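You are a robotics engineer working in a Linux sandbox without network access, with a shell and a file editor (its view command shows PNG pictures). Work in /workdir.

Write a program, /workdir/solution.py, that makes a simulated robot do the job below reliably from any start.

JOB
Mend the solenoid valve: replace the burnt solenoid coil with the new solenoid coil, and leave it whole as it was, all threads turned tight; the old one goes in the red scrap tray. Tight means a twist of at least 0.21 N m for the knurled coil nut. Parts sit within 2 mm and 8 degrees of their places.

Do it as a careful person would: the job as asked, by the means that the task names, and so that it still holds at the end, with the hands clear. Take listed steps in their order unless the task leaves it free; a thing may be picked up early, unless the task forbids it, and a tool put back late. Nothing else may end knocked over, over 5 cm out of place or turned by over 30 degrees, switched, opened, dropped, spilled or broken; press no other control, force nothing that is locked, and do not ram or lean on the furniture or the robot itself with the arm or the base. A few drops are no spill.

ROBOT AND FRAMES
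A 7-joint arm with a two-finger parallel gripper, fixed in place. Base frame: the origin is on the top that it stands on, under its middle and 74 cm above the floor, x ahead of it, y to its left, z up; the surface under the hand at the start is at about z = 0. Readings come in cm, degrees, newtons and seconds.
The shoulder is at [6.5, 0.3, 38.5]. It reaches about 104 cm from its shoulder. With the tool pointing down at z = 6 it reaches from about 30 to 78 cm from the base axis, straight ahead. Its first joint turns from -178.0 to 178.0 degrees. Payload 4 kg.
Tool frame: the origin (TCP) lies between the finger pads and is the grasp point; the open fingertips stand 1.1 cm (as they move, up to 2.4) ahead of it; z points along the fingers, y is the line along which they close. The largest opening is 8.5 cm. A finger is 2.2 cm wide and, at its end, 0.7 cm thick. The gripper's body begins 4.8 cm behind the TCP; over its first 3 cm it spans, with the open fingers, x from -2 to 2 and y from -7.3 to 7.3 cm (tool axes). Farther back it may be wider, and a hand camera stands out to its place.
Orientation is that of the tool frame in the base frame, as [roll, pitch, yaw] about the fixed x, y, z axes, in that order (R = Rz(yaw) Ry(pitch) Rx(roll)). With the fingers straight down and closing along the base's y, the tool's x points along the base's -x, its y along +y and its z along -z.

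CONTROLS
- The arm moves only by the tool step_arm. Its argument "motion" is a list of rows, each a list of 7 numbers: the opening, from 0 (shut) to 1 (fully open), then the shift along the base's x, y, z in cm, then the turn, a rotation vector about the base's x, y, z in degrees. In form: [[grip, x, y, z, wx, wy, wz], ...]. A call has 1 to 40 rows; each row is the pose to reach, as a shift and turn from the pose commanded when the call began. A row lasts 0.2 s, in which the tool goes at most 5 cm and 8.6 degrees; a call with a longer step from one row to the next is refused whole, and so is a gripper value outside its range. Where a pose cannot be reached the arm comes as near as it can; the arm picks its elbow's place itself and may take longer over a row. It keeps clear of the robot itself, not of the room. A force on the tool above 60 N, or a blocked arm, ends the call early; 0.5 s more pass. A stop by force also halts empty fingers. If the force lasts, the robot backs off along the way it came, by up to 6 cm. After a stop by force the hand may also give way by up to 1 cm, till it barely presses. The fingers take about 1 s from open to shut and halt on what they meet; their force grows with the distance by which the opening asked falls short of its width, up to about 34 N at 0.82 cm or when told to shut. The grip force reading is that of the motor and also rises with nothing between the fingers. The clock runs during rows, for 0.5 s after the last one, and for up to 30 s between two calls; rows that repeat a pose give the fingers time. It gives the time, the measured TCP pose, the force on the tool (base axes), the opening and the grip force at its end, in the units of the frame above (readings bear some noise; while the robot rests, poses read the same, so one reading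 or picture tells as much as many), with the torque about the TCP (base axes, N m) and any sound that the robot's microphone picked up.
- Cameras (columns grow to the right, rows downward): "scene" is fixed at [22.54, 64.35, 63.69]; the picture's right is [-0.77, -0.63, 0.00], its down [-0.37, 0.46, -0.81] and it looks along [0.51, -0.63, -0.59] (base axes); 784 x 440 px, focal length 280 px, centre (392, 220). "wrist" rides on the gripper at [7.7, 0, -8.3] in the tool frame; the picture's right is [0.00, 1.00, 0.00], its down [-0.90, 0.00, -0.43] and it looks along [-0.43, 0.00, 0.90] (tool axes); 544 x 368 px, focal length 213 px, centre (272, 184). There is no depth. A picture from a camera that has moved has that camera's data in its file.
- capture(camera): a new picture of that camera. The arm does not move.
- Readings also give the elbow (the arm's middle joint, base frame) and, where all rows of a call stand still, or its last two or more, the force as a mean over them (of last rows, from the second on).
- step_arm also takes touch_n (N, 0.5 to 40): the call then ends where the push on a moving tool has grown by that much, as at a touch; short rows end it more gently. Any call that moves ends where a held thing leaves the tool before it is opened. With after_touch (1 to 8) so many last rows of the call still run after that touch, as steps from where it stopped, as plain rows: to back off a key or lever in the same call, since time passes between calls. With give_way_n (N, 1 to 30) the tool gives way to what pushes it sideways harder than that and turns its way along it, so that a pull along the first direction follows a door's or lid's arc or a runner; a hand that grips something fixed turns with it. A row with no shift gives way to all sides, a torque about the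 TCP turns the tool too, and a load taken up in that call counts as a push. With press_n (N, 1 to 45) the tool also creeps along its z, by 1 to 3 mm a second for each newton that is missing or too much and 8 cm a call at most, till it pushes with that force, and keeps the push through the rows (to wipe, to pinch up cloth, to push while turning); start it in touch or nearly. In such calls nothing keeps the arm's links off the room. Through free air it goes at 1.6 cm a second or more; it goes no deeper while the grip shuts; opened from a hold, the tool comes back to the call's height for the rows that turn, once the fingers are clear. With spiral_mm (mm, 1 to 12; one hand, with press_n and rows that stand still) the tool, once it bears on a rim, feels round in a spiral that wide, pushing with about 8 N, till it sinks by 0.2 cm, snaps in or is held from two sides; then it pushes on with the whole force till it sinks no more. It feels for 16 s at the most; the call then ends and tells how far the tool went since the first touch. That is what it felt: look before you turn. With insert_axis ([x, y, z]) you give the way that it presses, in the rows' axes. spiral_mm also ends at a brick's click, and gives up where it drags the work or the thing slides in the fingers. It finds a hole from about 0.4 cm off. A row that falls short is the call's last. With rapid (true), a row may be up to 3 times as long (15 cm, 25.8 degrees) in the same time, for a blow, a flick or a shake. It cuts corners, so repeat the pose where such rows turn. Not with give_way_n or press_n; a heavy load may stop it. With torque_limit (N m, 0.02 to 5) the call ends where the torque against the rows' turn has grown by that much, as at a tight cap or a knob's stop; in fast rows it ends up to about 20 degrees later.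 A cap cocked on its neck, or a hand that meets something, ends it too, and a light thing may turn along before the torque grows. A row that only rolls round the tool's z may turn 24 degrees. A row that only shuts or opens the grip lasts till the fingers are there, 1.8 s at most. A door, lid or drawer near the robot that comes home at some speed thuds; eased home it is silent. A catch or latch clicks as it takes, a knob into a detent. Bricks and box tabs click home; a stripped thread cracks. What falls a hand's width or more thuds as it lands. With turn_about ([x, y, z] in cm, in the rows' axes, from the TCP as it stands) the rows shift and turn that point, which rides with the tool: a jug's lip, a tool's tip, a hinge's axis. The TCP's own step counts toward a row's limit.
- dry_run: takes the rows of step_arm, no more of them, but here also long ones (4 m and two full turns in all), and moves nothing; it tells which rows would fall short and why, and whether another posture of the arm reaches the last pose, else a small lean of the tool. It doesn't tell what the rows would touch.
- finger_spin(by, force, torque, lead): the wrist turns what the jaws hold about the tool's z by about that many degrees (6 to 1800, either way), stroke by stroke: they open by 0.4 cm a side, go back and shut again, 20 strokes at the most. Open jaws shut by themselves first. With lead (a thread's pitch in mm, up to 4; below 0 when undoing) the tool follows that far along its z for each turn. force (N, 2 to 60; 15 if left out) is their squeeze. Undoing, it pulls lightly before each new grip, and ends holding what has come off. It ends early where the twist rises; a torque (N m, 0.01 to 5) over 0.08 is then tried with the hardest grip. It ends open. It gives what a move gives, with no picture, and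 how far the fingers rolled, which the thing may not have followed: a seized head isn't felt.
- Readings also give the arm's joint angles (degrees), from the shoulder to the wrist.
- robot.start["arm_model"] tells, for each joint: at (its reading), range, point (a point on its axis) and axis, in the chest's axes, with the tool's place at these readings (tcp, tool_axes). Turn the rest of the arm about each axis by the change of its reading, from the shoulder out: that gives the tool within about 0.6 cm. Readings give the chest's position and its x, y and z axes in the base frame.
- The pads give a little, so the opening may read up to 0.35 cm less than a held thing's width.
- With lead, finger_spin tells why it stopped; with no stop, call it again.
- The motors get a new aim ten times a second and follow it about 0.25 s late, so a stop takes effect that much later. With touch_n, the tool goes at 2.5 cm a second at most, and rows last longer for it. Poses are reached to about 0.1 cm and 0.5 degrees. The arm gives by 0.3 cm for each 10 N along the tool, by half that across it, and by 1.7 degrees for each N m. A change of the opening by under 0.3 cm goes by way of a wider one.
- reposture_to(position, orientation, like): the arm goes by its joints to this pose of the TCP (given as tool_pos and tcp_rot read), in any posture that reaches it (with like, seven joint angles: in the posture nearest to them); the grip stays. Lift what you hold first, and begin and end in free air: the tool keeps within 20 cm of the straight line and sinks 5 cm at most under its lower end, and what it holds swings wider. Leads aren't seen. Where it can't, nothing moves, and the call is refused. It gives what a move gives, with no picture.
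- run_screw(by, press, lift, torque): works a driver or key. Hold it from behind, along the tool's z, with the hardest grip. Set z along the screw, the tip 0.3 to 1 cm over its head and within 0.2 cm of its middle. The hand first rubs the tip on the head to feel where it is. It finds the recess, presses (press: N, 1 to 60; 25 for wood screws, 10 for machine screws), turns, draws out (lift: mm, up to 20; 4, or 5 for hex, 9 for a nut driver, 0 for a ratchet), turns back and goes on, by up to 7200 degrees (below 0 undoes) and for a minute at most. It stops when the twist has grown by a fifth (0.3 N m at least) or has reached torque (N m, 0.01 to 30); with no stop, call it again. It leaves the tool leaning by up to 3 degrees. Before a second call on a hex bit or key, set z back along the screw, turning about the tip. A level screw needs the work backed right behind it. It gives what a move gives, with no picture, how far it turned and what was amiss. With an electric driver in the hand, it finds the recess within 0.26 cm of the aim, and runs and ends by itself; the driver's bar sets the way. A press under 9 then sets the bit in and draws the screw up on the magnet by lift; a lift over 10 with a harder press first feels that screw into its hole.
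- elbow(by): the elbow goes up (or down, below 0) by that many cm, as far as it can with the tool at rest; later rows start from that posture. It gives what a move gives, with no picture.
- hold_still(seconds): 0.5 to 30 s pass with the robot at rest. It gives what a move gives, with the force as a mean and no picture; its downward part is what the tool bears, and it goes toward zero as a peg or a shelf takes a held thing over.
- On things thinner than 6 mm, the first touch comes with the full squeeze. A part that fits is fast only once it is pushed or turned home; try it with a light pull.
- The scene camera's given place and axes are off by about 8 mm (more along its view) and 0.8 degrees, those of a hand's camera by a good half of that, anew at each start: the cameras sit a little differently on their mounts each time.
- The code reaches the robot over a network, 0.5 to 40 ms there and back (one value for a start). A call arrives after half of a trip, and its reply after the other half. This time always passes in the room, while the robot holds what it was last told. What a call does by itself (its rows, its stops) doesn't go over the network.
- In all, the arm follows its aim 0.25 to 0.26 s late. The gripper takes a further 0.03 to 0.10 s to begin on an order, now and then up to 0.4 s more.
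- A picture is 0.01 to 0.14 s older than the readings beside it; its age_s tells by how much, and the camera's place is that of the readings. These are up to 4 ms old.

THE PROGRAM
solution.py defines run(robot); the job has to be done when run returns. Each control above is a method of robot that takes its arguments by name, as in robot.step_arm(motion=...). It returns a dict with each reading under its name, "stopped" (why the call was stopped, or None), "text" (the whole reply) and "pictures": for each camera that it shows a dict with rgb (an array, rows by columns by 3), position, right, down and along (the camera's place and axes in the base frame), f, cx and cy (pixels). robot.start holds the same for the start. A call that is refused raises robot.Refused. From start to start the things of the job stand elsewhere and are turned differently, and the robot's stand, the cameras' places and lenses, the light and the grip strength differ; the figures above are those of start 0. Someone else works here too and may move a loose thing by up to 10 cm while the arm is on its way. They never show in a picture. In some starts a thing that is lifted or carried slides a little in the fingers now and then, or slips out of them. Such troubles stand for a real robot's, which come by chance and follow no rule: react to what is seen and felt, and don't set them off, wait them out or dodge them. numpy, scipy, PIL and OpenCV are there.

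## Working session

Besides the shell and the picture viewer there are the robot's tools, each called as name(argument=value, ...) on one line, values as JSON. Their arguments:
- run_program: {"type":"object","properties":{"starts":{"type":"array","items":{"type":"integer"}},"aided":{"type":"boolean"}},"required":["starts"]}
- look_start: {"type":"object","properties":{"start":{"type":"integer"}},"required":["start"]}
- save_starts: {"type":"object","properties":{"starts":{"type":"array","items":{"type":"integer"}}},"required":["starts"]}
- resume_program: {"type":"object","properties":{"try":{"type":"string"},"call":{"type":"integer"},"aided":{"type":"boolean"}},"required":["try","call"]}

Start 0 reads:
time: 0.0
tool_pos: [45.63, -5.84, 40.73]
tcp_rot: [180.0, 0.1, 179.9]
force: [-0.6, -0.4, 0.1]
wrist_torque: [0.03, 0.0, 0.01]
finger_gap: 8.53
grip_force: 0.1
joint angles: [119.0, -46.0, 79.4, 92.8, 45.3, 95.6, 141.6]
elbow: [21.47, -25.65, 68.16]
chest position: [0.01, -0.0, 38.47]
chest axes: [[1.0, 0.0, 0.0], [0.0, 1.0, 0.0], [0.0, 0.0, 1.0]]
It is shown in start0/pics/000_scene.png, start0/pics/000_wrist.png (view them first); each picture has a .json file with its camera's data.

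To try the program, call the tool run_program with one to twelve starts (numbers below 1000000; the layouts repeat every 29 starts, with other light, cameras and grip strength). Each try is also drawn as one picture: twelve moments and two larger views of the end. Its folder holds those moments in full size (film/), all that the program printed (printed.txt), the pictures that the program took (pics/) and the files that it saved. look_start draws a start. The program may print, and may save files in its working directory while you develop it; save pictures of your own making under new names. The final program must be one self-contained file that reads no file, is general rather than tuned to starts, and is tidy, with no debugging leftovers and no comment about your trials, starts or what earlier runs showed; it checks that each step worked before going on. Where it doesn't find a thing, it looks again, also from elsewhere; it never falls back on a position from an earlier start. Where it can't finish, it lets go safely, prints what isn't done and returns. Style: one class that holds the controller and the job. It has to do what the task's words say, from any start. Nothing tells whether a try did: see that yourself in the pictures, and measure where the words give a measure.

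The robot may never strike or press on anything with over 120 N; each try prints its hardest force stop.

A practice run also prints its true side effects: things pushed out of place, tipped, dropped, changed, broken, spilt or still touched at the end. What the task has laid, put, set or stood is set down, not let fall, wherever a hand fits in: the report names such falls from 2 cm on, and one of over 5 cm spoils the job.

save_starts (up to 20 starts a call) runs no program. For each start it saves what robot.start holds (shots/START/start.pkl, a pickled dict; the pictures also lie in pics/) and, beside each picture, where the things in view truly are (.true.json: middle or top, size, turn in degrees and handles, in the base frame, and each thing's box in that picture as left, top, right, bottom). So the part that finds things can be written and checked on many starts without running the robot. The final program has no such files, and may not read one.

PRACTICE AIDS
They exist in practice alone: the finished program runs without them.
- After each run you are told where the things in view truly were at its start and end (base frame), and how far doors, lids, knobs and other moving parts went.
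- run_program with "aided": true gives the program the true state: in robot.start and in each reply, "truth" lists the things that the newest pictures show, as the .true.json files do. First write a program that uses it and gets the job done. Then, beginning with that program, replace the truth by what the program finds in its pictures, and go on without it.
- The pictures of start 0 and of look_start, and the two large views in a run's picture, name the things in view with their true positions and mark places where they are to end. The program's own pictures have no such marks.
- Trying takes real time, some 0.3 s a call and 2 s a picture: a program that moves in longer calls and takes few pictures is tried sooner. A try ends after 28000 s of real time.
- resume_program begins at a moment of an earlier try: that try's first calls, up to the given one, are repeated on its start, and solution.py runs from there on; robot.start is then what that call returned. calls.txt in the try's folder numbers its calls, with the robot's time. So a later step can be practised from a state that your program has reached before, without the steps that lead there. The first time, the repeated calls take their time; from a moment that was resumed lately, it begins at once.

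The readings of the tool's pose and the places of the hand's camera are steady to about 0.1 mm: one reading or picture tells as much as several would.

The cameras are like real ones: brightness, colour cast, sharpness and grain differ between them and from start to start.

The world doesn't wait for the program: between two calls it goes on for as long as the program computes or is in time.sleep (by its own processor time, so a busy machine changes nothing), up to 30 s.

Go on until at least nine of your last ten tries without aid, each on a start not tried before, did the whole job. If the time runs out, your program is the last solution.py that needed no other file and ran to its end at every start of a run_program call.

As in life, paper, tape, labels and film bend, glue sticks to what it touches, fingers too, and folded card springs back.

```bash
cd /workdir; ls -la . start0 start0/pics; cat start0/pics/*.json; nproc; free -g
```

```text
.:
total 16
drwxr-xr-x  4 agent agent 4096 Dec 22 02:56 .
drwxr-xr-x 22 root  root  4096 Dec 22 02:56 ..
drwxr-xr-x  2 agent agent 4096 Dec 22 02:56 pics
drwxr-xr-x  3 agent agent 4096 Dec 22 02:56 start0

start0:
total 12
drwxr-xr-x 3 agent agent 4096 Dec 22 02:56 .
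drwxr-xr-x 4 agent agent 4096 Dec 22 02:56 ..
drwxr-xr-x 2 agent agent 4096 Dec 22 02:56 pics

start0/pics:
total 808
drwxr-xr-x 2 agent agent   4096 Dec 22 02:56 .
drwxr-xr-x 3 agent agent   4096 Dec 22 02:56 ..
-rw-r--r-- 1 agent agent    196 Jan  1  1970 000_scene.json
-rw-r--r-- 1 agent agent 542513 Jan  1  1970 000_scene.png
-rw-r--r-- 1 agent agent    192 Jan  1  1970 000_wrist.json
-rw-r--r-- 1 agent agent 262564 Jan  1  1970 000_wrist.png
{"position": [22.54, 64.35, 63.69], "right": [-0.7749, -0.6321, 0.0], "down": [-0.3717, 0.4557, -0.8088], "along": [0.5112, -0.6267, -0.5881], "f": 280.4, "cx": 392.0, "cy": 220.0, "age_s": 0.044}{"position": [37.91, -5.8, 48.83], "right": [0.0026, 1.0, 0.0005], "down": [0.9023, -0.0025, 0.4311], "along": [0.4311, -0.0007, -0.9023], "f": 213.3, "cx": 272.0, "cy": 184.0, "age_s": 0.036}2
               total        used        free      shared  buff/cache   available
Mem:               3           0           3           0           0           3
Swap:              0           0           0
```

View /workdir/start0/pics/000_scene.png

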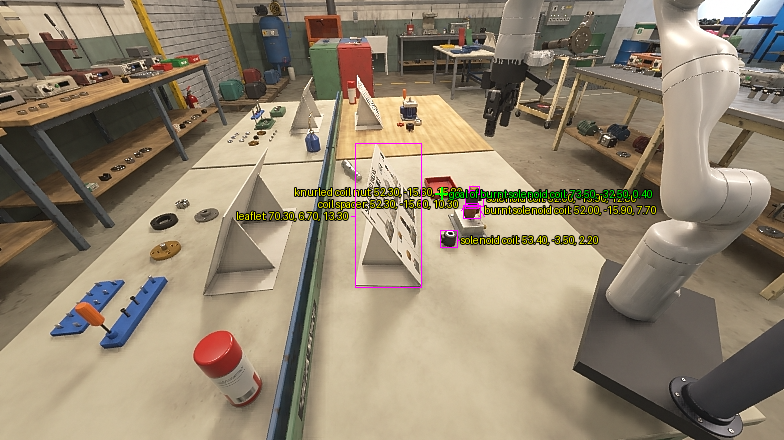

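View /workdir/start0/pics/000_wrist.png

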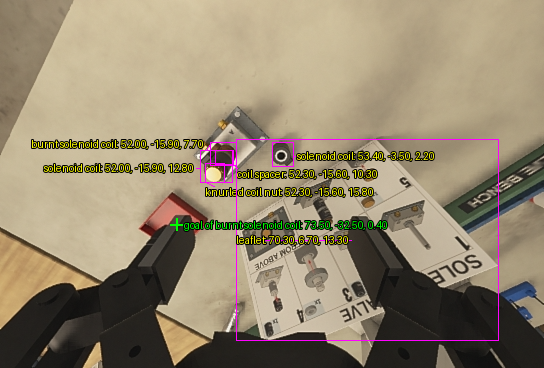

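save_starts(starts=[0,1,2,3,4,5,6,7,8,9,10,11,12,13,14,15,16,17,18,19])

```text
shots/0: start.pkl, pics/000_scene.true.json, pics/000_wrist.true.json
shots/1: start.pkl, pics/000_scene.true.json, pics/000_wrist.true.json
shots/2: start.pkl, pics/000_scene.true.json, pics/000_wrist.true.json
shots/3: start.pkl, pics/000_scene.true.json, pics/000_wrist.true.json
shots/4: start.pkl, pics/000_scene.true.json, pics/000_wrist.true.json
shots/5: start.pkl, pics/000_scene.true.json, pics/000_wrist.true.json
shots/6: start.pkl, pics/000_scene.true.json, pics/000_wrist.true.json
shots/7: start.pkl, pics/000_scene.true.json, pics/000_wrist.true.json
shots/8: start.pkl, pics/000_scene.true.json, pics/000_wrist.true.json
shots/9: start.pkl, pics/000_scene.true.json, pics/000_wrist.true.json
shots/10: start.pkl, pics/000_scene.true.json, pics/000_wrist.true.json
shots/11: start.pkl, pics/000_scene.true.json, pics/000_wrist.true.json
shots/12: start.pkl, pics/000_scene.true.json, pics/000_wrist.true.json
shots/13: start.pkl, pics/000_scene.true.json, pics/000_wrist.true.json
shots/14: start.pkl, pics/000_scene.true.json, pics/000_wrist.true.json
shots/15: start.pkl, pics/000_scene.true.json, pics/000_wrist.true.json
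shots/16: start.pkl, pics/000_scene.true.json, pics/000_wrist.true.json
shots/17: start.pkl, pics/000_scene.true.json, pics/000_wrist.true.json
shots/18: start.pkl, pics/000_scene.true.json, pics/000_wrist.true.json
shots/19: start.pkl, pics/000_scene.true.json, pics/000_wrist.true.json
```

```bash
cd /workdir; ls -R shots | head -30; ls pics | head; cat shots/0/*.true.json; cat shots/0/pics/*.true.json; python3 -V; python3 -c "import cv2, scipy, numpy; print(cv2.__version__, scipy.__version__, numpy.__version__)"; pip list 2>/dev/null
```

```text
shots:
0
1
10
11
12
13
14
15
16
17
18
19
2
3
4
5
6
7
8
9

shots/0:
pics
start.pkl

shots/0/pics:
000_scene.json
000_scene.png
000_scene.true.json
{"time_s": 0.0, "things": [{"name": "solenoid coil", "centre": [53.4, -3.5, 2.2], "size": [4.2, 5.2, 4.3], "yaw": 136.0, "tilt": 0, "foot_top_z": [0.0, 4.3], "box": [440, 230, 457, 247]}, {"name": "coil spacer", "centre": [52.3, -15.6, 10.3], "size": [4.2, 4.2, 0.9], "yaw": -45.0, "tilt": 0, "foot_top_z": [9.8, 10.7], "box": [465, 203, 478, 208]}, {"name": "solenoid coil", "centre": [52.0, -15.9, 12.8], "size": [4.2, 5.2, 4.3], "yaw": -45.0, "tilt": 0, "foot_top_z": [10.7, 15.0], "box": [465, 190, 483, 206]}, {"name": "knurled coil nut", "centre": [52.3, -15.6, 15.8], "size": [3.0, 3.0, 1.7], "yaw": -45.0, "tilt": 0, "foot_top_z": [15.0, 16.7], "box": [469, 186, 479, 194]}, {"name": "burnt solenoid coil", "centre": [52.0, -15.9, 7.7], "size": [4.2, 5.2, 4.3], "yaw": -45.0, "tilt": 0, "foot_top_z": [5.5, 9.8], "box": [463, 205, 480, 218]}, {"name": "red scrap tray", "top": [73.5, -32.5, 0.4], "size": [12.8, 10.8], "yaw": -45.0}, {"name": "leaflet", "centre": [70.3, 6.7, 13.3], "size": [42.0, 19.3, 26.5], "yaw": -53.0, "tilt": 0, "foot_top_z": [0.0, 26.5], "box": [355, 143, 421, 287]}]}{"time_s":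 0.0, "things": [{"name": "solenoid coil", "centre": [53.4, -3.5, 2.2], "size": [4.2, 5.2, 4.3], "yaw": 136.0, "tilt": 0, "foot_top_z": [0.0, 4.3], "box": [272, 142, 293, 166]}, {"name": "coil spacer", "centre": [52.3, -15.6, 10.3], "size": [4.2, 4.2, 0.9], "yaw": -45.0, "tilt": 0, "foot_top_z": [9.8, 10.7], "box": [215, 150, 233, 164]}, {"name": "solenoid coil", "centre": [52.0, -15.9, 12.8], "size": [4.2, 5.2, 4.3], "yaw": -45.0, "tilt": 0, "foot_top_z": [10.7, 15.0], "box": [200, 150, 232, 182]}, {"name": "knurled coil nut", "centre": [52.3, -15.6, 15.8], "size": [3.0, 3.0, 1.7], "yaw": -45.0, "tilt": 0, "foot_top_z": [15.0, 16.7], "box": [205, 163, 224, 182]}, {"name": "burnt solenoid coil", "centre": [52.0, -15.9, 7.7], "size": [4.2, 5.2, 4.3], "yaw": -45.0, "tilt": 0, "foot_top_z": [5.5, 9.8], "box": [210, 142, 236, 165]}, {"name": "red scrap tray", "top": [73.5, -32.5, 0.4], "size": [12.8, 10.8], "yaw": -45.0}, {"name": "leaflet", "centre": [70.3, 6.7, 13.3], "size": [42.0, 19.3, 26.5], "yaw": -53.0, "tilt": 0, "foot_top_z": [0.0, 26.5], "box": [236, 139, 498, 340]}]}Python 3.13.15
4.12.0 1.16.1 2.3.5cat: 'shots/0/*.true.json': No such file or directory
```

```bash
cd /workdir; python3 -c "
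import pickle,json
s=pickle.load(open('shots/0/start.pkl','rb'))
for k,v in s.items():
    if k=='pictures':
        for c,p in v.items(): print(c,{a:(b if a!='rgb' else b.shape) for a,b in p.items()})
    else: print(k,repr(v))
for i in range(20):
    s=pickle.load(open(f'shots/{i}/start.pkl','rb'))
    print('---',i,s['tool_pos'],s['tcp_rot'],s['pictures']['scene']['position'],s['pictures']['wrist']['f'])
    d={}
    for c in ('scene','wrist'):
        for t in json.load(open(f'shots/{i}/pics/000_{c}.true.json'))['things']:
            d.setdefault((t['name'],str(t.get('centre',t.get('top'))),str(t['size']),t['yaw'],str(t.get('foot_top_z'))),[]).append(c)
    for k,v in d.items(): print('  ',k,v)
"
```

```text
stopped None
text 'time: 0.0\ntool_pos: [45.63, -5.84, 40.73]\ntcp_rot: [180.0, 0.1, 179.9]\nforce: [-0.6, -0.4, 0.1]\nwrist_torque: [0.03, 0.0, 0.01]\nfinger_gap: 8.53\ngrip_force: 0.1\njoint angles: [119.0, -46.0, 79.4, 92.8, 45.3, 95.6, 141.6]\nelbow: [21.47, -25.65, 68.16]\nchest position: [0.01, -0.0, 38.47]\nchest axes: [[1.0, 0.0, 0.0], [0.0, 1.0, 0.0], [0.0, 0.0, 1.0]]'
time 0.0
tool_pos [45.63, -5.84, 40.73]
tcp_rot [180.0, 0.1, 179.9]
force [-0.6, -0.4, 0.1]
wrist_torque [0.03, 0.0, 0.01]
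finger_gap 8.53
grip_force 0.1
joint angles [119.0, -46.0, 79.4, 92.8, 45.3, 95.6, 141.6]
elbow [21.47, -25.65, 68.16]
chest position [0.01, -0.0, 38.47]
chest axes [[1.0, 0.0, 0.0], [0.0, 1.0, 0.0], [0.0, 0.0, 1.0]]
scene {'position': array([22.54, 64.35, 63.69]), 'right': array([-0.7749, -0.6321,  0.    ]), 'down': array([-0.3717,  0.4557, -0.8088]), 'along': array([ 0.5112, -0.6267, -0.5881]), 'f': 280.4, 'cx': 392.0, 'cy': 220.0, 'age_s': 0.044, 'rgb': (440, 784, 3)}
wrist {'position': array([37.91, -5.8 , 48.83]), 'right': array([2.6e-03, 1.0e+00, 5.0e-04]), 'down': array([ 0.9023, -0.0025,  0.4311]), 'along': array([ 4.311e-01, -7.000e-04, -9.023e-01]), 'f': 213.3, 'cx': 272.0, 'cy': 184.0, 'age_s': 0.036, 'rgb': (368, 544, 3)}
arm_model {'at': [118.97, -46.03, 79.45, 92.75, 45.35, 95.59, 141.63], 'range': [[-175.0, 175.0], [-126.0, 126.0], [-175.0, 175.0], [2.0, 145.0], [-175.0, 175.0], [-117.0, 117.0], [-175.0, 175.0]], 'point': [[6.0, 0.0, -12.83], [6.47, 0.26, 0.0], [14.36, -12.68, 14.61], [21.38, -25.6, 29.66], [37.35, -12.42, 32.17], [45.61, -5.87, 33.21], [45.61, -5.85, 16.46]], 'axis': [[0.0, 0.0, 1.0], [-0.8749, -0.4844, 0.0], [-0.3486, 0.6297, -0.6942], [-0.4908, 0.5084, 0.7076], [-0.7808, -0.617, -0.0983], [-0.6199, 0.7847, -0.0005], [-0.001, -0.0002, 1.0]], 'slides': [False, False, False, False, False, False, False], 'tcp': [45.63, -5.85, 2.26], 'tool_axes': [[-1.0, 0.001, -0.001], [0.001, 1.0, 0.0002], [0.001, 0.0002, -1.0]]}
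--- 0 [45.63, -5.84, 40.73] [180.0, 0.1, 179.9] [22.54 64.35 63.69] 213.3
   ('solenoid coil', '[53.4, -3.5, 2.2]', '[4.2, 5.2, 4.3]', 136.0, '[0.0, 4.3]') ['scene', 'wrist']
   ('coil spacer', '[52.3, -15.6, 10.3]', '[4.2, 4.2, 0.9]', -45.0, '[9.8, 10.7]') ['scene', 'wrist']
   ('solenoid coil', '[52.0, -15.9, 12.8]', '[4.2, 5.2, 4.3]', -45.0, '[10.7, 15.0]') ['scene', 'wrist']
   ('knurled coil nut', '[52.3, -15.6, 15.8]', '[3.0, 3.0, 1.7]', -45.0, '[15.0, 16.7]') ['scene', 'wrist']
   ('burnt solenoid coil', '[52.0, -15.9, 7.7]', '[4.2, 5.2, 4.3]', -45.0, '[5.5, 9.8]') ['scene', 'wrist']
   ('red scrap tray', '[73.5, -32.5, 0.4]', '[12.8, 10.8]', -45.0, 'None') ['scene', 'wrist']
   ('leaflet', '[70.3, 6.7, 13.3]', '[42.0, 19.3, 26.5]', -53.0, '[0.0, 26.5]') ['scene', 'wrist']
--- 1 [18.37, 42.87, 36.83] [180.0, 0.0, 180.0] [ 39.96 -64.14  63.72] 213.3
   ('solenoid coil', '[42.0, 13.1, 2.2]', '[4.2, 5.2, 4.3]', -67.0, '[0.0, 4.3]') ['scene', 'wrist']
   ('coil spacer', '[43.8, 31.1, 10.3]', '[4.2, 4.2, 0.9]', 45.0, '[9.8, 10.7]') ['scene', 'wrist']
   ('solenoid coil', '[44.2, 30.8, 12.8]', '[4.2, 5.2, 4.3]', 45.0, '[10.7, 15.0]') ['scene', 'wrist']
   ('knurled coil nut', '[43.8, 31.1, 15.8]', '[3.0, 3.0, 1.7]', 45.0, '[15.0, 16.7]') ['scene', 'wrist']
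   ('burnt solenoid coil', '[44.2, 30.8, 7.7]', '[4.2, 5.2, 4.3]', 45.0, '[5.5, 9.8]') ['scene', 'wrist']
   ('red scrap tray', '[60.8, 52.3, 0.4]', '[12.8, 10.8]', 45.0, 'None') ['scene', 'wrist']
   ('leaflet', '[19.5, 40.9, 13.3]', '[42.0, 19.3, 26.5]', 35.0, '[0.0, 26.5]') ['scene', 'wrist']
--- 2 [3.66, 45.82, 34.9] [-180.0, 0.0, 180.0] [ 39.27 -64.47  79.78] 213.3
   ('solenoid coil', '[32.2, 49.7, 2.2]', '[4.2, 5.2, 4.3]', 20.0, '[0.0, 4.3]') ['scene', 'wrist']
   ('coil spacer', '[19.0, 53.0, 10.3]', '[4.2, 4.2, 0.9]', 90.0, '[9.8, 10.7]') ['scene', 'wrist']
   ('solenoid coil', '[19.5, 53.0, 12.8]', '[4.2, 5.2, 4.3]', 90.0, '[10.7, 15.0]') ['scene', 'wrist']
   ('knurled coil nut', '[19.0, 53.0, 15.8]', '[3.0, 3.0, 1.7]', 90.0, '[15.0, 16.7]') ['scene', 'wrist']
   ('burnt solenoid coil', '[19.5, 53.0, 7.7]', '[4.2, 5.2, 4.3]', 90.0, '[5.5, 9.8]') ['scene', 'wrist']
   ('red scrap tray', '[16.0, 80.0, 0.4]', '[12.8, 10.8]', 90.0, 'None') ['scene', 'wrist']
   ('leaflet', '[-15.6, 46.0, 13.3]', '[42.0, 19.3, 26.5]', 88.0, '[0.0, 26.5]') ['scene', 'wrist']
--- 3 [36.45, 28.04, 44.37] [-180.0, 0.0, -180.0] [ 39.89 -49.04  79.92] 213.3
   ('solenoid coil', '[33.5, 37.8, 2.2]', '[4.2, 5.2, 4.3]', 99.0, '[0.0, 4.3]') ['scene', 'wrist']
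   ('coil spacer', '[19.0, 53.0, 10.3]', '[4.2, 4.2, 0.9]', 90.0, '[9.8, 10.7]') ['scene', 'wrist']
   ('solenoid coil', '[19.5, 53.0, 12.8]', '[4.2, 5.2, 4.3]', 90.0, '[10.7, 15.0]') ['scene', 'wrist']
   ('knurled coil nut', '[19.0, 53.0, 15.8]', '[3.0, 3.0, 1.7]', 90.0, '[15.0, 16.7]') ['scene', 'wrist']
   ('burnt solenoid coil', '[19.5, 53.0, 7.7]', '[4.2, 5.2, 4.3]', 90.0, '[5.5, 9.8]') ['scene', 'wrist']
   ('red scrap tray', '[16.0, 80.0, 0.4]', '[12.8, 10.8]', 90.0, 'None') ['scene', 'wrist']
--- 4 [47.65, -26.12, 35.73] [180.0, 0.0, 180.0] [21.67 49.53 79.44] 213.3
   ('solenoid coil', '[43.3, -1.5, 2.2]', '[4.2, 5.2, 4.3]', 29.0, '[0.0, 4.3]') ['scene', 'wrist']
   ('coil spacer', '[52.3, -15.6, 10.3]', '[4.2, 4.2, 0.9]', -45.0, '[9.8, 10.7]') ['scene', 'wrist']
   ('solenoid coil', '[52.0, -15.9, 12.8]', '[4.2, 5.2, 4.3]', -45.0, '[10.7, 15.0]') ['scene', 'wrist']
   ('knurled coil nut', '[52.3, -15.6, 15.8]', '[3.0, 3.0, 1.7]', -45.0, '[15.0, 16.7]') ['scene', 'wrist']
   ('burnt solenoid coil', '[52.0, -15.9, 7.7]', '[4.2, 5.2, 4.3]', -45.0, '[5.5, 9.8]') ['scene', 'wrist']
   ('red scrap tray', '[73.5, -32.5, 0.4]', '[12.8, 10.8]', -45.0, 'None') ['scene', 'wrist']
   ('scrap tray', '[73.5, -32.5, 1.5]', '[14.0, 12.0, 3.0]', -45.0, '[0.0, 3.0]') ['scene', 'wrist']
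--- 5 [42.49, 17.6, 39.85] [-180.0, 0.0, 180.0] [ 39.71 -49.23  63.66] 213.3
   ('solenoid coil', '[55.3, 17.7, 2.2]', '[4.2, 5.2, 4.3]', 156.0, '[0.0, 4.3]') ['scene', 'wrist']
   ('coil spacer', '[48.0, 26.0, 10.3]', '[4.2, 4.2, 0.9]', 0.0, '[9.8, 10.7]') ['scene', 'wrist']
   ('solenoid coil', '[48.0, 25.5, 12.8]', '[4.2, 5.2, 4.3]', 0.0, '[10.7, 15.0]') ['scene', 'wrist']
   ('knurled coil nut', '[48.0, 26.0, 15.8]', '[3.0, 3.0, 1.7]', 0.0, '[15.0, 16.7]') ['scene', 'wrist']
   ('burnt solenoid coil', '[48.0, 25.5, 7.7]', '[4.2, 5.2, 4.3]', 0.0, '[5.5, 9.8]') ['scene', 'wrist']
   ('red scrap tray', '[75.0, 29.0, 0.4]', '[12.8, 10.8]', 0.0, 'None') ['scene', 'wrist']
--- 6 [40.3, 13.8, 44.06] [179.9, 0.1, 180.0] [21.88 49.1  63.8 ] 213.3
   ('solenoid coil', '[42.3, -2.6, 2.2]', '[4.2, 5.2, 4.3]', -14.0, '[0.0, 4.3]') ['scene', 'wrist']
   ('coil spacer', '[52.3, -15.6, 10.3]', '[4.2, 4.2, 0.9]', -45.0, '[9.8, 10.7]') ['scene', 'wrist']
   ('solenoid coil', '[52.0, -15.9, 12.8]', '[4.2, 5.2, 4.3]', -45.0, '[10.7, 15.0]') ['scene', 'wrist']
   ('knurled coil nut', '[52.3, -15.6, 15.8]', '[3.0, 3.0, 1.7]', -45.0, '[15.0, 16.7]') ['scene', 'wrist']
   ('burnt solenoid coil', '[52.0, -15.9, 7.7]', '[4.2, 5.2, 4.3]', -45.0, '[5.5, 9.8]') ['scene', 'wrist']
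   ('red scrap tray', '[73.5, -32.5, 0.4]', '[12.8, 10.8]', -45.0, 'None') ['scene', 'wrist']
   ('leaflet', '[62.0, 4.9, 13.3]', '[42.0, 19.3, 26.5]', -56.0, '[0.0, 26.5]') ['scene', 'wrist']
--- 7 [38.7, 17.25, 44.57] [179.9, 0.1, -180.0] [ 39.51 -64.19  63.85] 213.3
   ('solenoid coil', '[37.9, 30.0, 2.2]', '[4.2, 5.2, 4.3]', 99.0, '[0.0, 4.3]') ['scene', 'wrist']
   ('coil spacer', '[34.0, 48.0, 10.3]', '[4.2, 4.2, 0.9]', 90.0, '[9.8, 10.7]') ['scene', 'wrist']
   ('solenoid coil', '[34.5, 48.0, 12.8]', '[4.2, 5.2, 4.3]', 90.0, '[10.7, 15.0]') ['scene', 'wrist']
   ('knurled coil nut', '[34.0, 48.0, 15.8]', '[3.0, 3.0, 1.7]', 90.0, '[15.0, 16.7]') ['scene', 'wrist']
   ('burnt solenoid coil', '[34.5, 48.0, 7.7]', '[4.2, 5.2, 4.3]', 90.0, '[5.5, 9.8]') ['scene', 'wrist']
   ('red scrap tray', '[31.0, 75.0, 0.4]', '[12.8, 10.8]', 90.0, 'None') ['scene', 'wrist']
--- 8 [22.92, 46.44, 36.64] [180.0, 0.0, 180.0] [ 39.55 -49.3   79.68] 213.3
   ('solenoid coil', '[27.8, 41.9, 2.2]', '[4.2, 5.2, 4.3]', 100.0, '[0.0, 4.3]') ['scene', 'wrist']
   ('coil spacer', '[19.0, 53.0, 10.3]', '[4.2, 4.2, 0.9]', 90.0, '[9.8, 10.7]') ['scene', 'wrist']
   ('solenoid coil', '[19.5, 53.0, 12.8]', '[4.2, 5.2, 4.3]', 90.0, '[10.7, 15.0]') ['scene', 'wrist']
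   ('knurled coil nut', '[19.0, 53.0, 15.8]', '[3.0, 3.0, 1.7]', 90.0, '[15.0, 16.7]') ['scene', 'wrist']
   ('burnt solenoid coil', '[19.5, 53.0, 7.7]', '[4.2, 5.2, 4.3]', 90.0, '[5.5, 9.8]') ['scene', 'wrist']
   ('red scrap tray', '[16.0, 80.0, 0.4]', '[12.8, 10.8]', 90.0, 'None') ['scene', 'wrist']
--- 9 [19.65, 38.32, 43.1] [180.0, 0.0, 180.0] [ 39.28 -49.43  63.81] 213.3
   ('solenoid coil', '[16.9, 70.4, 2.2]', '[4.2, 5.2, 4.3]', 99.0, '[0.0, 4.3]') ['scene', 'wrist']
   ('coil spacer', '[26.0, 52.0, 10.3]', '[4.2, 4.2, 0.9]', -90.0, '[9.8, 10.7]') ['scene', 'wrist']
   ('solenoid coil', '[25.5, 52.0, 12.8]', '[4.2, 5.2, 4.3]', -90.0, '[10.7, 15.0]') ['scene', 'wrist']
   ('knurled coil nut', '[26.0, 52.0, 15.8]', '[3.0, 3.0, 1.7]', -90.0, '[15.0, 16.7]') ['scene', 'wrist']
   ('burnt solenoid coil', '[25.5, 52.0, 7.7]', '[4.2, 5.2, 4.3]', -90.0, '[5.5, 9.8]') ['scene', 'wrist']
   ('red scrap tray', '[29.0, 25.0, 0.4]', '[12.8, 10.8]', -90.0, 'None') ['scene', 'wrist']
--- 10 [41.9, 18.96, 40.55] [-180.0, 0.0, -180.0] [ 5.61 64.9  79.48] 213.3
   ('solenoid coil', '[61.3, 37.5, 2.2]', '[4.2, 5.2, 4.3]', -143.0, '[0.0, 4.3]') ['scene', 'wrist']
   ('coil spacer', '[55.2, 18.4, 10.3]', '[4.2, 4.2, 0.9]', -135.0, '[9.8, 10.7]') ['scene', 'wrist']
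   ('solenoid coil', '[54.8, 18.7, 12.8]', '[4.2, 5.2, 4.3]', -135.0, '[10.7, 15.0]') ['scene', 'wrist']
   ('knurled coil nut', '[55.2, 18.4, 15.8]', '[3.0, 3.0, 1.7]', -135.0, '[15.0, 16.7]') ['scene', 'wrist']
   ('burnt solenoid coil', '[54.8, 18.7, 7.7]', '[4.2, 5.2, 4.3]', -135.0, '[5.5, 9.8]') ['scene', 'wrist']
   ('red scrap tray', '[38.2, -2.8, 0.4]', '[12.8, 10.8]', -135.0, 'None') ['scene', 'wrist']
--- 11 [37.31, 36.82, 34.87] [180.0, 0.0, -180.0] [ 22.26 -49.12  63.8 ] 213.3
   ('solenoid coil', '[44.4, 23.7, 2.2]', '[4.2, 5.2, 4.3]', 145.0, '[0.0, 4.3]') ['scene', 'wrist']
   ('coil spacer', '[36.8, 31.1, 10.3]', '[4.2, 4.2, 0.9]', 45.0, '[9.8, 10.7]') ['scene', 'wrist']
   ('solenoid coil', '[37.1, 30.8, 12.8]', '[4.2, 5.2, 4.3]', 45.0, '[10.7, 15.0]') ['scene', 'wrist']
   ('knurled coil nut', '[36.8, 31.1, 15.8]', '[3.0, 3.0, 1.7]', 45.0, '[15.0, 16.7]') ['scene', 'wrist']
   ('burnt solenoid coil', '[37.1, 30.8, 7.7]', '[4.2, 5.2, 4.3]', 45.0, '[5.5, 9.8]') ['scene', 'wrist']
   ('red scrap tray', '[53.7, 52.3, 0.4]', '[12.8, 10.8]', 45.0, 'None') ['scene', 'wrist']
   ('scrap tray', '[53.7, 52.3, 1.5]', '[14.0, 12.0, 3.0]', 45.0, '[0.0, 3.0]') ['scene', 'wrist']
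   ('leaflet', '[10.4, 54.0, 13.3]', '[42.0, 19.3, 26.5]', 47.0, '[0.0, 26.5]') ['scene', 'wrist']
--- 12 [41.33, 17.34, 36.01] [-179.8, 0.0, 180.0] [  5.33 -64.03  64.13] 213.3
   ('solenoid coil', '[42.3, 30.5, 2.2]', '[4.2, 5.2, 4.3]', -25.0, '[0.0, 4.3]') ['scene', 'wrist']
   ('coil spacer', '[34.0, 38.0, 10.3]', '[4.2, 4.2, 0.9]', 90.0, '[9.8, 10.7]') ['scene', 'wrist']
   ('solenoid coil', '[34.5, 38.0, 12.8]', '[4.2, 5.2, 4.3]', 90.0, '[10.7, 15.0]') ['scene', 'wrist']
   ('knurled coil nut', '[34.0, 38.0, 15.8]', '[3.0, 3.0, 1.7]', 90.0, '[15.0, 16.7]') ['scene', 'wrist']
   ('burnt solenoid coil', '[34.5, 38.0, 7.7]', '[4.2, 5.2, 4.3]', 90.0, '[5.5, 9.8]') ['scene', 'wrist']
   ('red scrap tray', '[31.0, 65.0, 0.4]', '[12.8, 10.8]', 90.0, 'None') ['scene', 'wrist']
--- 13 [11.27, 44.57, 38.05] [180.0, 0.0, -180.0] [ 40.03 -63.98  80.08] 213.3
   ('solenoid coil', '[28.6, 41.2, 2.2]', '[4.2, 5.2, 4.3]', 108.0, '[0.0, 4.3]') ['scene', 'wrist']
   ('coil spacer', '[29.0, 53.0, 10.3]', '[4.2, 4.2, 0.9]', 90.0, '[9.8, 10.7]') ['scene', 'wrist']
   ('solenoid coil', '[29.5, 53.0, 12.8]', '[4.2, 5.2, 4.3]', 90.0, '[10.7, 15.0]') ['scene', 'wrist']
   ('knurled coil nut', '[29.0, 53.0, 15.8]', '[3.0, 3.0, 1.7]', 90.0, '[15.0, 16.7]') ['scene', 'wrist']
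   ('burnt solenoid coil', '[29.5, 53.0, 7.7]', '[4.2, 5.2, 4.3]', 90.0, '[5.5, 9.8]') ['scene', 'wrist']
   ('red scrap tray', '[26.0, 80.0, 0.4]', '[12.8, 10.8]', 90.0, 'None') ['scene', 'wrist']
   ('leaflet', '[2.9, 48.7, 13.3]', '[42.0, 19.3, 26.5]', 78.0, '[0.0, 26.5]') ['scene', 'wrist']
--- 14 [11.95, 44.4, 36.13] [-180.0, 0.0, -180.0] [ 39.89 -64.05  79.9 ] 213.3
   ('solenoid coil', '[34.7, 40.4, 2.2]', '[4.2, 5.2, 4.3]', -69.0, '[0.0, 4.3]') ['scene', 'wrist']
   ('coil spacer', '[19.0, 53.0, 10.3]', '[4.2, 4.2, 0.9]', 90.0, '[9.8, 10.7]') ['scene', 'wrist']
   ('solenoid coil', '[19.5, 53.0, 12.8]', '[4.2, 5.2, 4.3]', 90.0, '[10.7, 15.0]') ['scene', 'wrist']
   ('knurled coil nut', '[19.0, 53.0, 15.8]', '[3.0, 3.0, 1.7]', 90.0, '[15.0, 16.7]') ['scene', 'wrist']
   ('burnt solenoid coil', '[19.5, 53.0, 7.7]', '[4.2, 5.2, 4.3]', 90.0, '[5.5, 9.8]') ['scene', 'wrist']
   ('red scrap tray', '[16.0, 80.0, 0.4]', '[12.8, 10.8]', 90.0, 'None') ['scene', 'wrist']
   ('leaflet', '[-8.7, 45.7, 13.3]', '[42.0, 19.3, 26.5]', 84.0, '[0.0, 26.5]') ['scene', 'wrist']
--- 15 [22.27, 40.22, 39.55] [180.0, 0.0, 180.0] [ 39.8  -64.02  80.01] 213.3
   ('solenoid coil', '[36.8, 34.9, 2.2]', '[4.2, 5.2, 4.3]', 21.0, '[0.0, 4.3]') ['scene', 'wrist']
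   ('coil spacer', '[29.0, 53.0, 10.3]', '[4.2, 4.2, 0.9]', 90.0, '[9.8, 10.7]') ['scene', 'wrist']
   ('solenoid coil', '[29.5, 53.0, 12.8]', '[4.2, 5.2, 4.3]', 90.0, '[10.7, 15.0]') ['scene', 'wrist']
   ('knurled coil nut', '[29.0, 53.0, 15.8]', '[3.0, 3.0, 1.7]', 90.0, '[15.0, 16.7]') ['scene', 'wrist']
   ('burnt solenoid coil', '[29.5, 53.0, 7.7]', '[4.2, 5.2, 4.3]', 90.0, '[5.5, 9.8]') ['scene', 'wrist']
   ('red scrap tray', '[26.0, 80.0, 0.4]', '[12.8, 10.8]', 90.0, 'None') ['scene', 'wrist']
   ('leaflet', '[3.6, 52.1, 13.3]', '[42.0, 19.3, 26.5]', 103.0, '[0.0, 26.5]') ['scene', 'wrist']
--- 16 [33.47, 31.53, 43.87] [180.0, 0.0, -180.0] [ 39.42 -49.34  63.74] 213.3
   ('solenoid coil', '[37.6, 31.7, 2.2]', '[4.2, 5.2, 4.3]', 90.0, '[0.0, 4.3]') ['scene', 'wrist']
   ('coil spacer', '[43.0, 21.0, 10.3]', '[4.2, 4.2, 0.9]', 0.0, '[9.8, 10.7]') ['scene', 'wrist']
   ('solenoid coil', '[43.0, 20.5, 12.8]', '[4.2, 5.2, 4.3]', 0.0, '[10.7, 15.0]') ['scene', 'wrist']
   ('knurled coil nut', '[43.0, 21.0, 15.8]', '[3.0, 3.0, 1.7]', 0.0, '[15.0, 16.7]') ['scene', 'wrist']
   ('burnt solenoid coil', '[43.0, 20.5, 7.7]', '[4.2, 5.2, 4.3]', 0.0, '[5.5, 9.8]') ['scene', 'wrist']
   ('red scrap tray', '[70.0, 24.0, 0.4]', '[12.8, 10.8]', 0.0, 'None') ['scene', 'wrist']
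   ('leaflet', '[50.1, 47.8, 13.3]', '[42.0, 19.3, 26.5]', -8.0, '[0.0, 26.5]') ['scene', 'wrist']
--- 17 [42.94, 24.44, 37.55] [179.9, 0.0, 180.0] [22.2  50.2  79.31] 213.3
   ('solenoid coil', '[32.8, 34.8, 2.2]', '[4.2, 5.2, 4.3]', -104.0, '[0.0, 4.3]') ['scene', 'wrist']
   ('coil spacer', '[29.0, 53.0, 10.3]', '[4.2, 4.2, 0.9]', 90.0, '[9.8, 10.7]') ['scene', 'wrist']
   ('solenoid coil', '[29.5, 53.0, 12.8]', '[4.2, 5.2, 4.3]', 90.0, '[10.7, 15.0]') ['scene', 'wrist']
   ('knurled coil nut', '[29.0, 53.0, 15.8]', '[3.0, 3.0, 1.7]', 90.0, '[15.0, 16.7]') ['scene', 'wrist']
   ('burnt solenoid coil', '[29.5, 53.0, 7.7]', '[4.2, 5.2, 4.3]', 90.0, '[5.5, 9.8]') ['scene', 'wrist']
   ('red scrap tray', '[26.0, 80.0, 0.4]', '[12.8, 10.8]', 90.0, 'None') ['scene', 'wrist']
--- 18 [27.38, 40.64, 41.32] [180.0, 0.0, 180.0] [ 39.68 -64.2   79.72] 213.3
   ('solenoid coil', '[37.1, 26.3, 2.2]', '[4.2, 5.2, 4.3]', 142.0, '[0.0, 4.3]') ['scene', 'wrist']
   ('solenoid coil', '[29.5, 43.0, 12.8]', '[4.2, 5.2, 4.3]', 90.0, '[10.7, 15.0]') ['scene', 'wrist']
   ('knurled coil nut', '[29.0, 43.0, 15.8]', '[3.0, 3.0, 1.7]', 90.0, '[15.0, 16.7]') ['scene', 'wrist']
   ('burnt solenoid coil', '[29.5, 43.0, 7.7]', '[4.2, 5.2, 4.3]', 90.0, '[5.5, 9.8]') ['scene', 'wrist']
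   ('red scrap tray', '[26.0, 70.0, 0.4]', '[12.8, 10.8]', 90.0, 'None') ['scene', 'wrist']
   ('leaflet', '[-2.8, 44.1, 13.3]', '[42.0, 19.3, 26.5]', 90.0, '[0.0, 26.5]') ['scene', 'wrist']
--- 19 [34.82, 33.29, 35.83] [-180.0, 0.0, -180.0] [ 39.88 -49.2   79.65] 213.3
   ('solenoid coil', '[30.7, 32.1, 2.2]', '[4.2, 5.2, 4.3]', -112.0, '[0.0, 4.3]') ['scene', 'wrist']
   ('coil spacer', '[29.0, 53.0, 10.3]', '[4.2, 4.2, 0.9]', 90.0, '[9.8, 10.7]') ['scene', 'wrist']
   ('solenoid coil', '[29.5, 53.0, 12.8]', '[4.2, 5.2, 4.3]', 90.0, '[10.7, 15.0]') ['scene', 'wrist']
   ('knurled coil nut', '[29.0, 53.0, 15.8]', '[3.0, 3.0, 1.7]', 90.0, '[15.0, 16.7]') ['scene', 'wrist']
   ('burnt solenoid coil', '[29.5, 53.0, 7.7]', '[4.2, 5.2, 4.3]', 90.0, '[5.5, 9.8]') ['scene', 'wrist']
   ('red scrap tray', '[26.0, 80.0, 0.4]', '[12.8, 10.8]', 90.0, 'None') ['scene', 'wrist']
```

```bash
cd /workdir; mkdir -p v; python3 -c "
from PIL import Image
for b in range(2):
  im=Image.new('RGB',(544*3,368*3))
  for i in range(9):
    im.paste(Image.open(f'shots/{b*9+i}/pics/000_wrist.png'),(544*(i%3),368*(i//3)))
  im.save(f'v/w{b}.png')
im=Image.open('shots/0/pics/000_wrist.png').crop((130,90,510,350)).resize((1520,1040),Image.LANCZOS); im.save('v/a.png')
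"
```

```text
(no output)
```

View /workdir/v/w0.png

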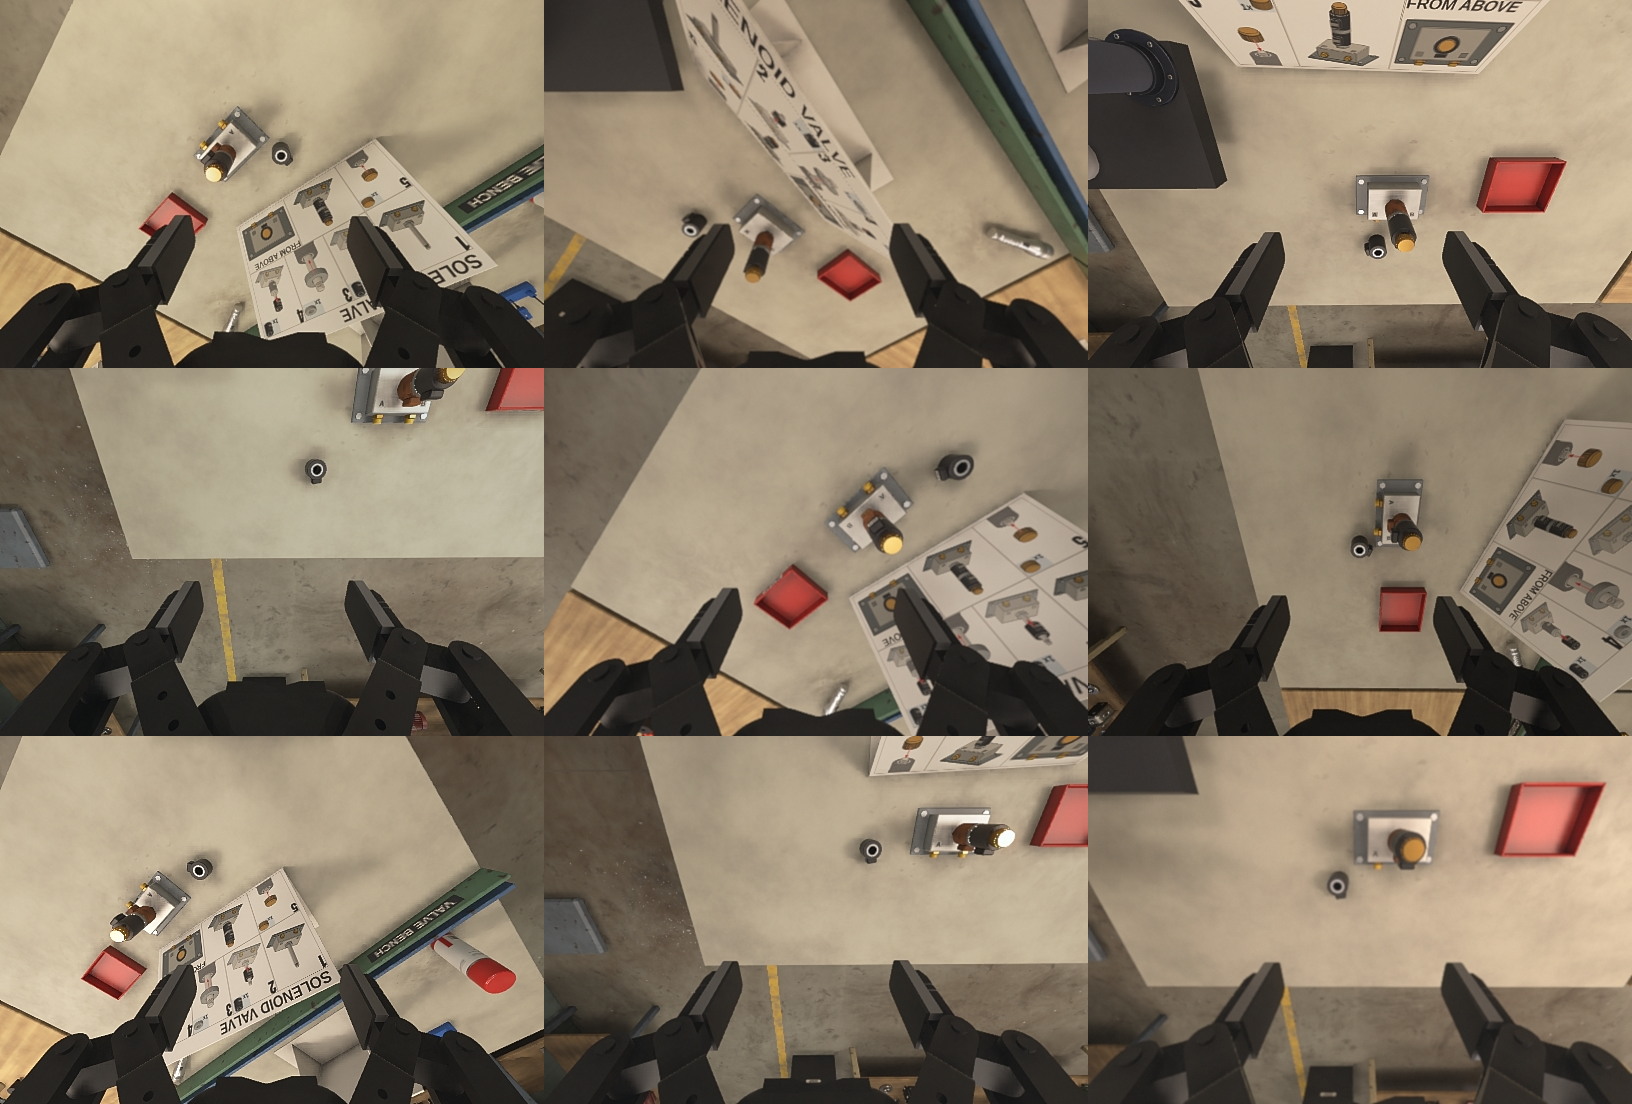

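View /workdir/v/a.png

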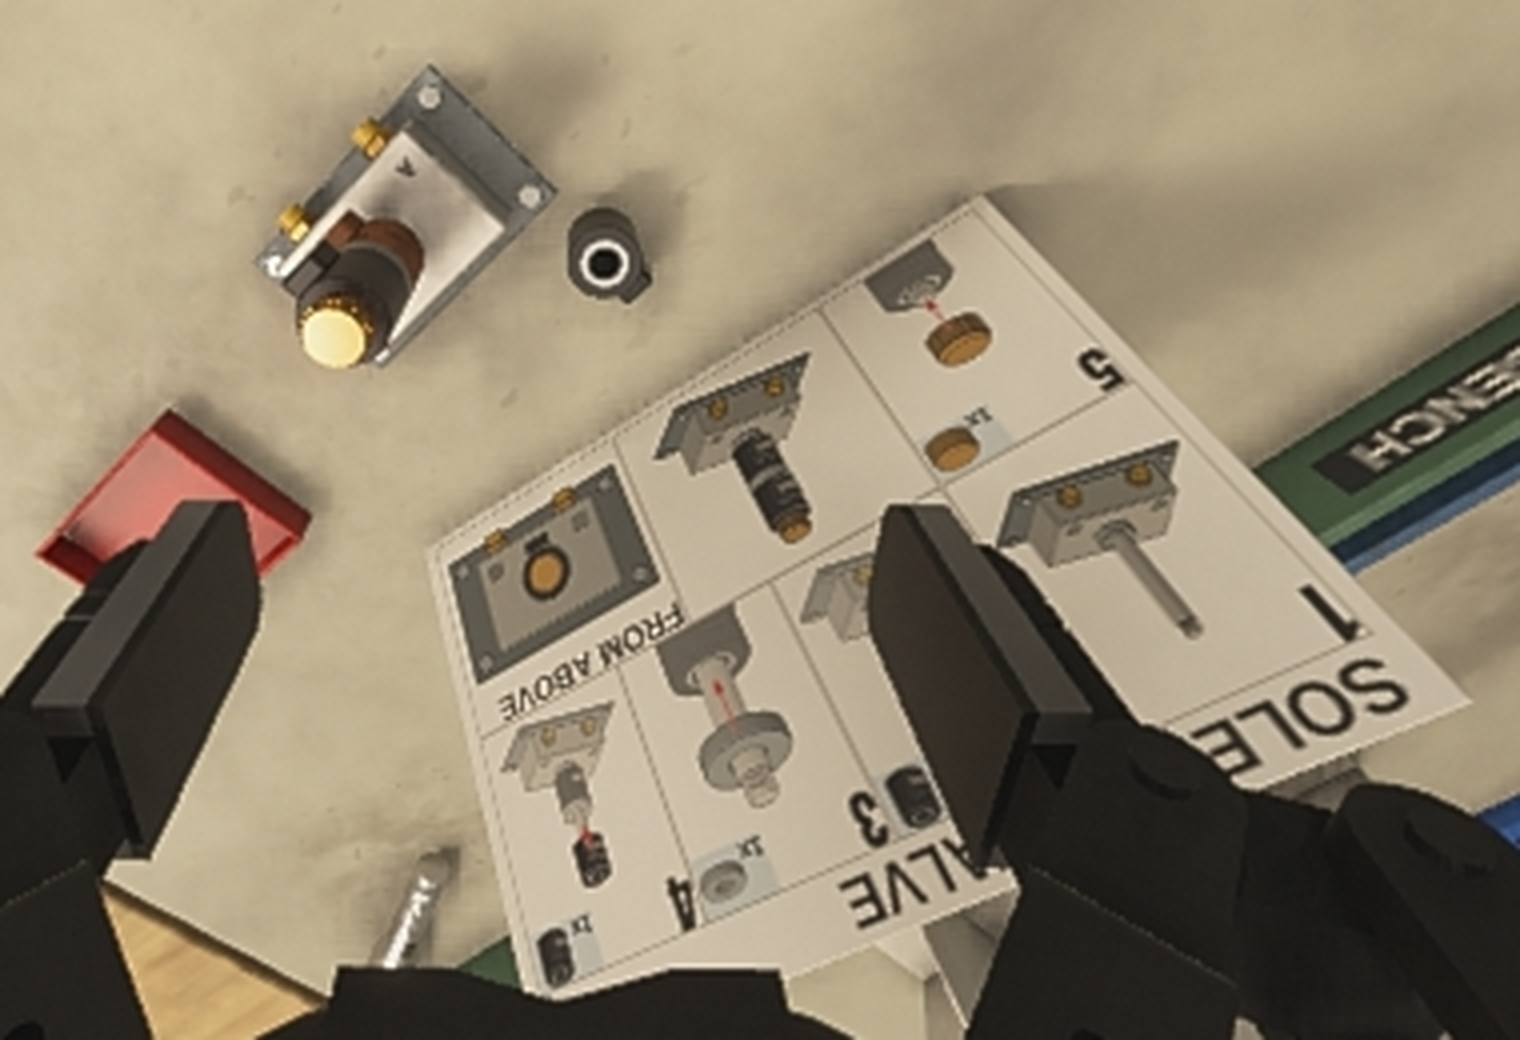

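save_starts(starts=[20,21,22,23,24,25,26,27,28,29,30,31,32,33,34,35,36,37,38,39])

```text
shots/20: start.pkl, pics/000_scene.true.json, pics/000_wrist.true.json
shots/21: start.pkl, pics/000_scene.true.json, pics/000_wrist.true.json
shots/22: start.pkl, pics/000_scene.true.json, pics/000_wrist.true.json
shots/23: start.pkl, pics/000_scene.true.json, pics/000_wrist.true.json
shots/24: start.pkl, pics/000_scene.true.json, pics/000_wrist.true.json
shots/25: start.pkl, pics/000_scene.true.json, pics/000_wrist.true.json
shots/26: start.pkl, pics/000_scene.true.json, pics/000_wrist.true.json
shots/27: start.pkl, pics/000_scene.true.json, pics/000_wrist.true.json
shots/28: start.pkl, pics/000_scene.true.json, pics/000_wrist.true.json
shots/29: start.pkl, pics/000_scene.true.json, pics/000_wrist.true.json
shots/30: start.pkl, pics/000_scene.true.json, pics/000_wrist.true.json
shots/31: start.pkl, pics/000_scene.true.json, pics/000_wrist.true.json
shots/32: start.pkl, pics/000_scene.true.json, pics/000_wrist.true.json
shots/33: start.pkl, pics/000_scene.true.json, pics/000_wrist.true.json
shots/34: start.pkl, pics/000_scene.true.json, pics/000_wrist.true.json
shots/35: start.pkl, pics/000_scene.true.json, pics/000_wrist.true.json
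shots/36: start.pkl, pics/000_scene.true.json, pics/000_wrist.true.json
shots/37: start.pkl, pics/000_scene.true.json, pics/000_wrist.true.json
shots/38: start.pkl, pics/000_scene.true.json, pics/000_wrist.true.json
shots/39: start.pkl, pics/000_scene.true.json, pics/000_wrist.true.json
```

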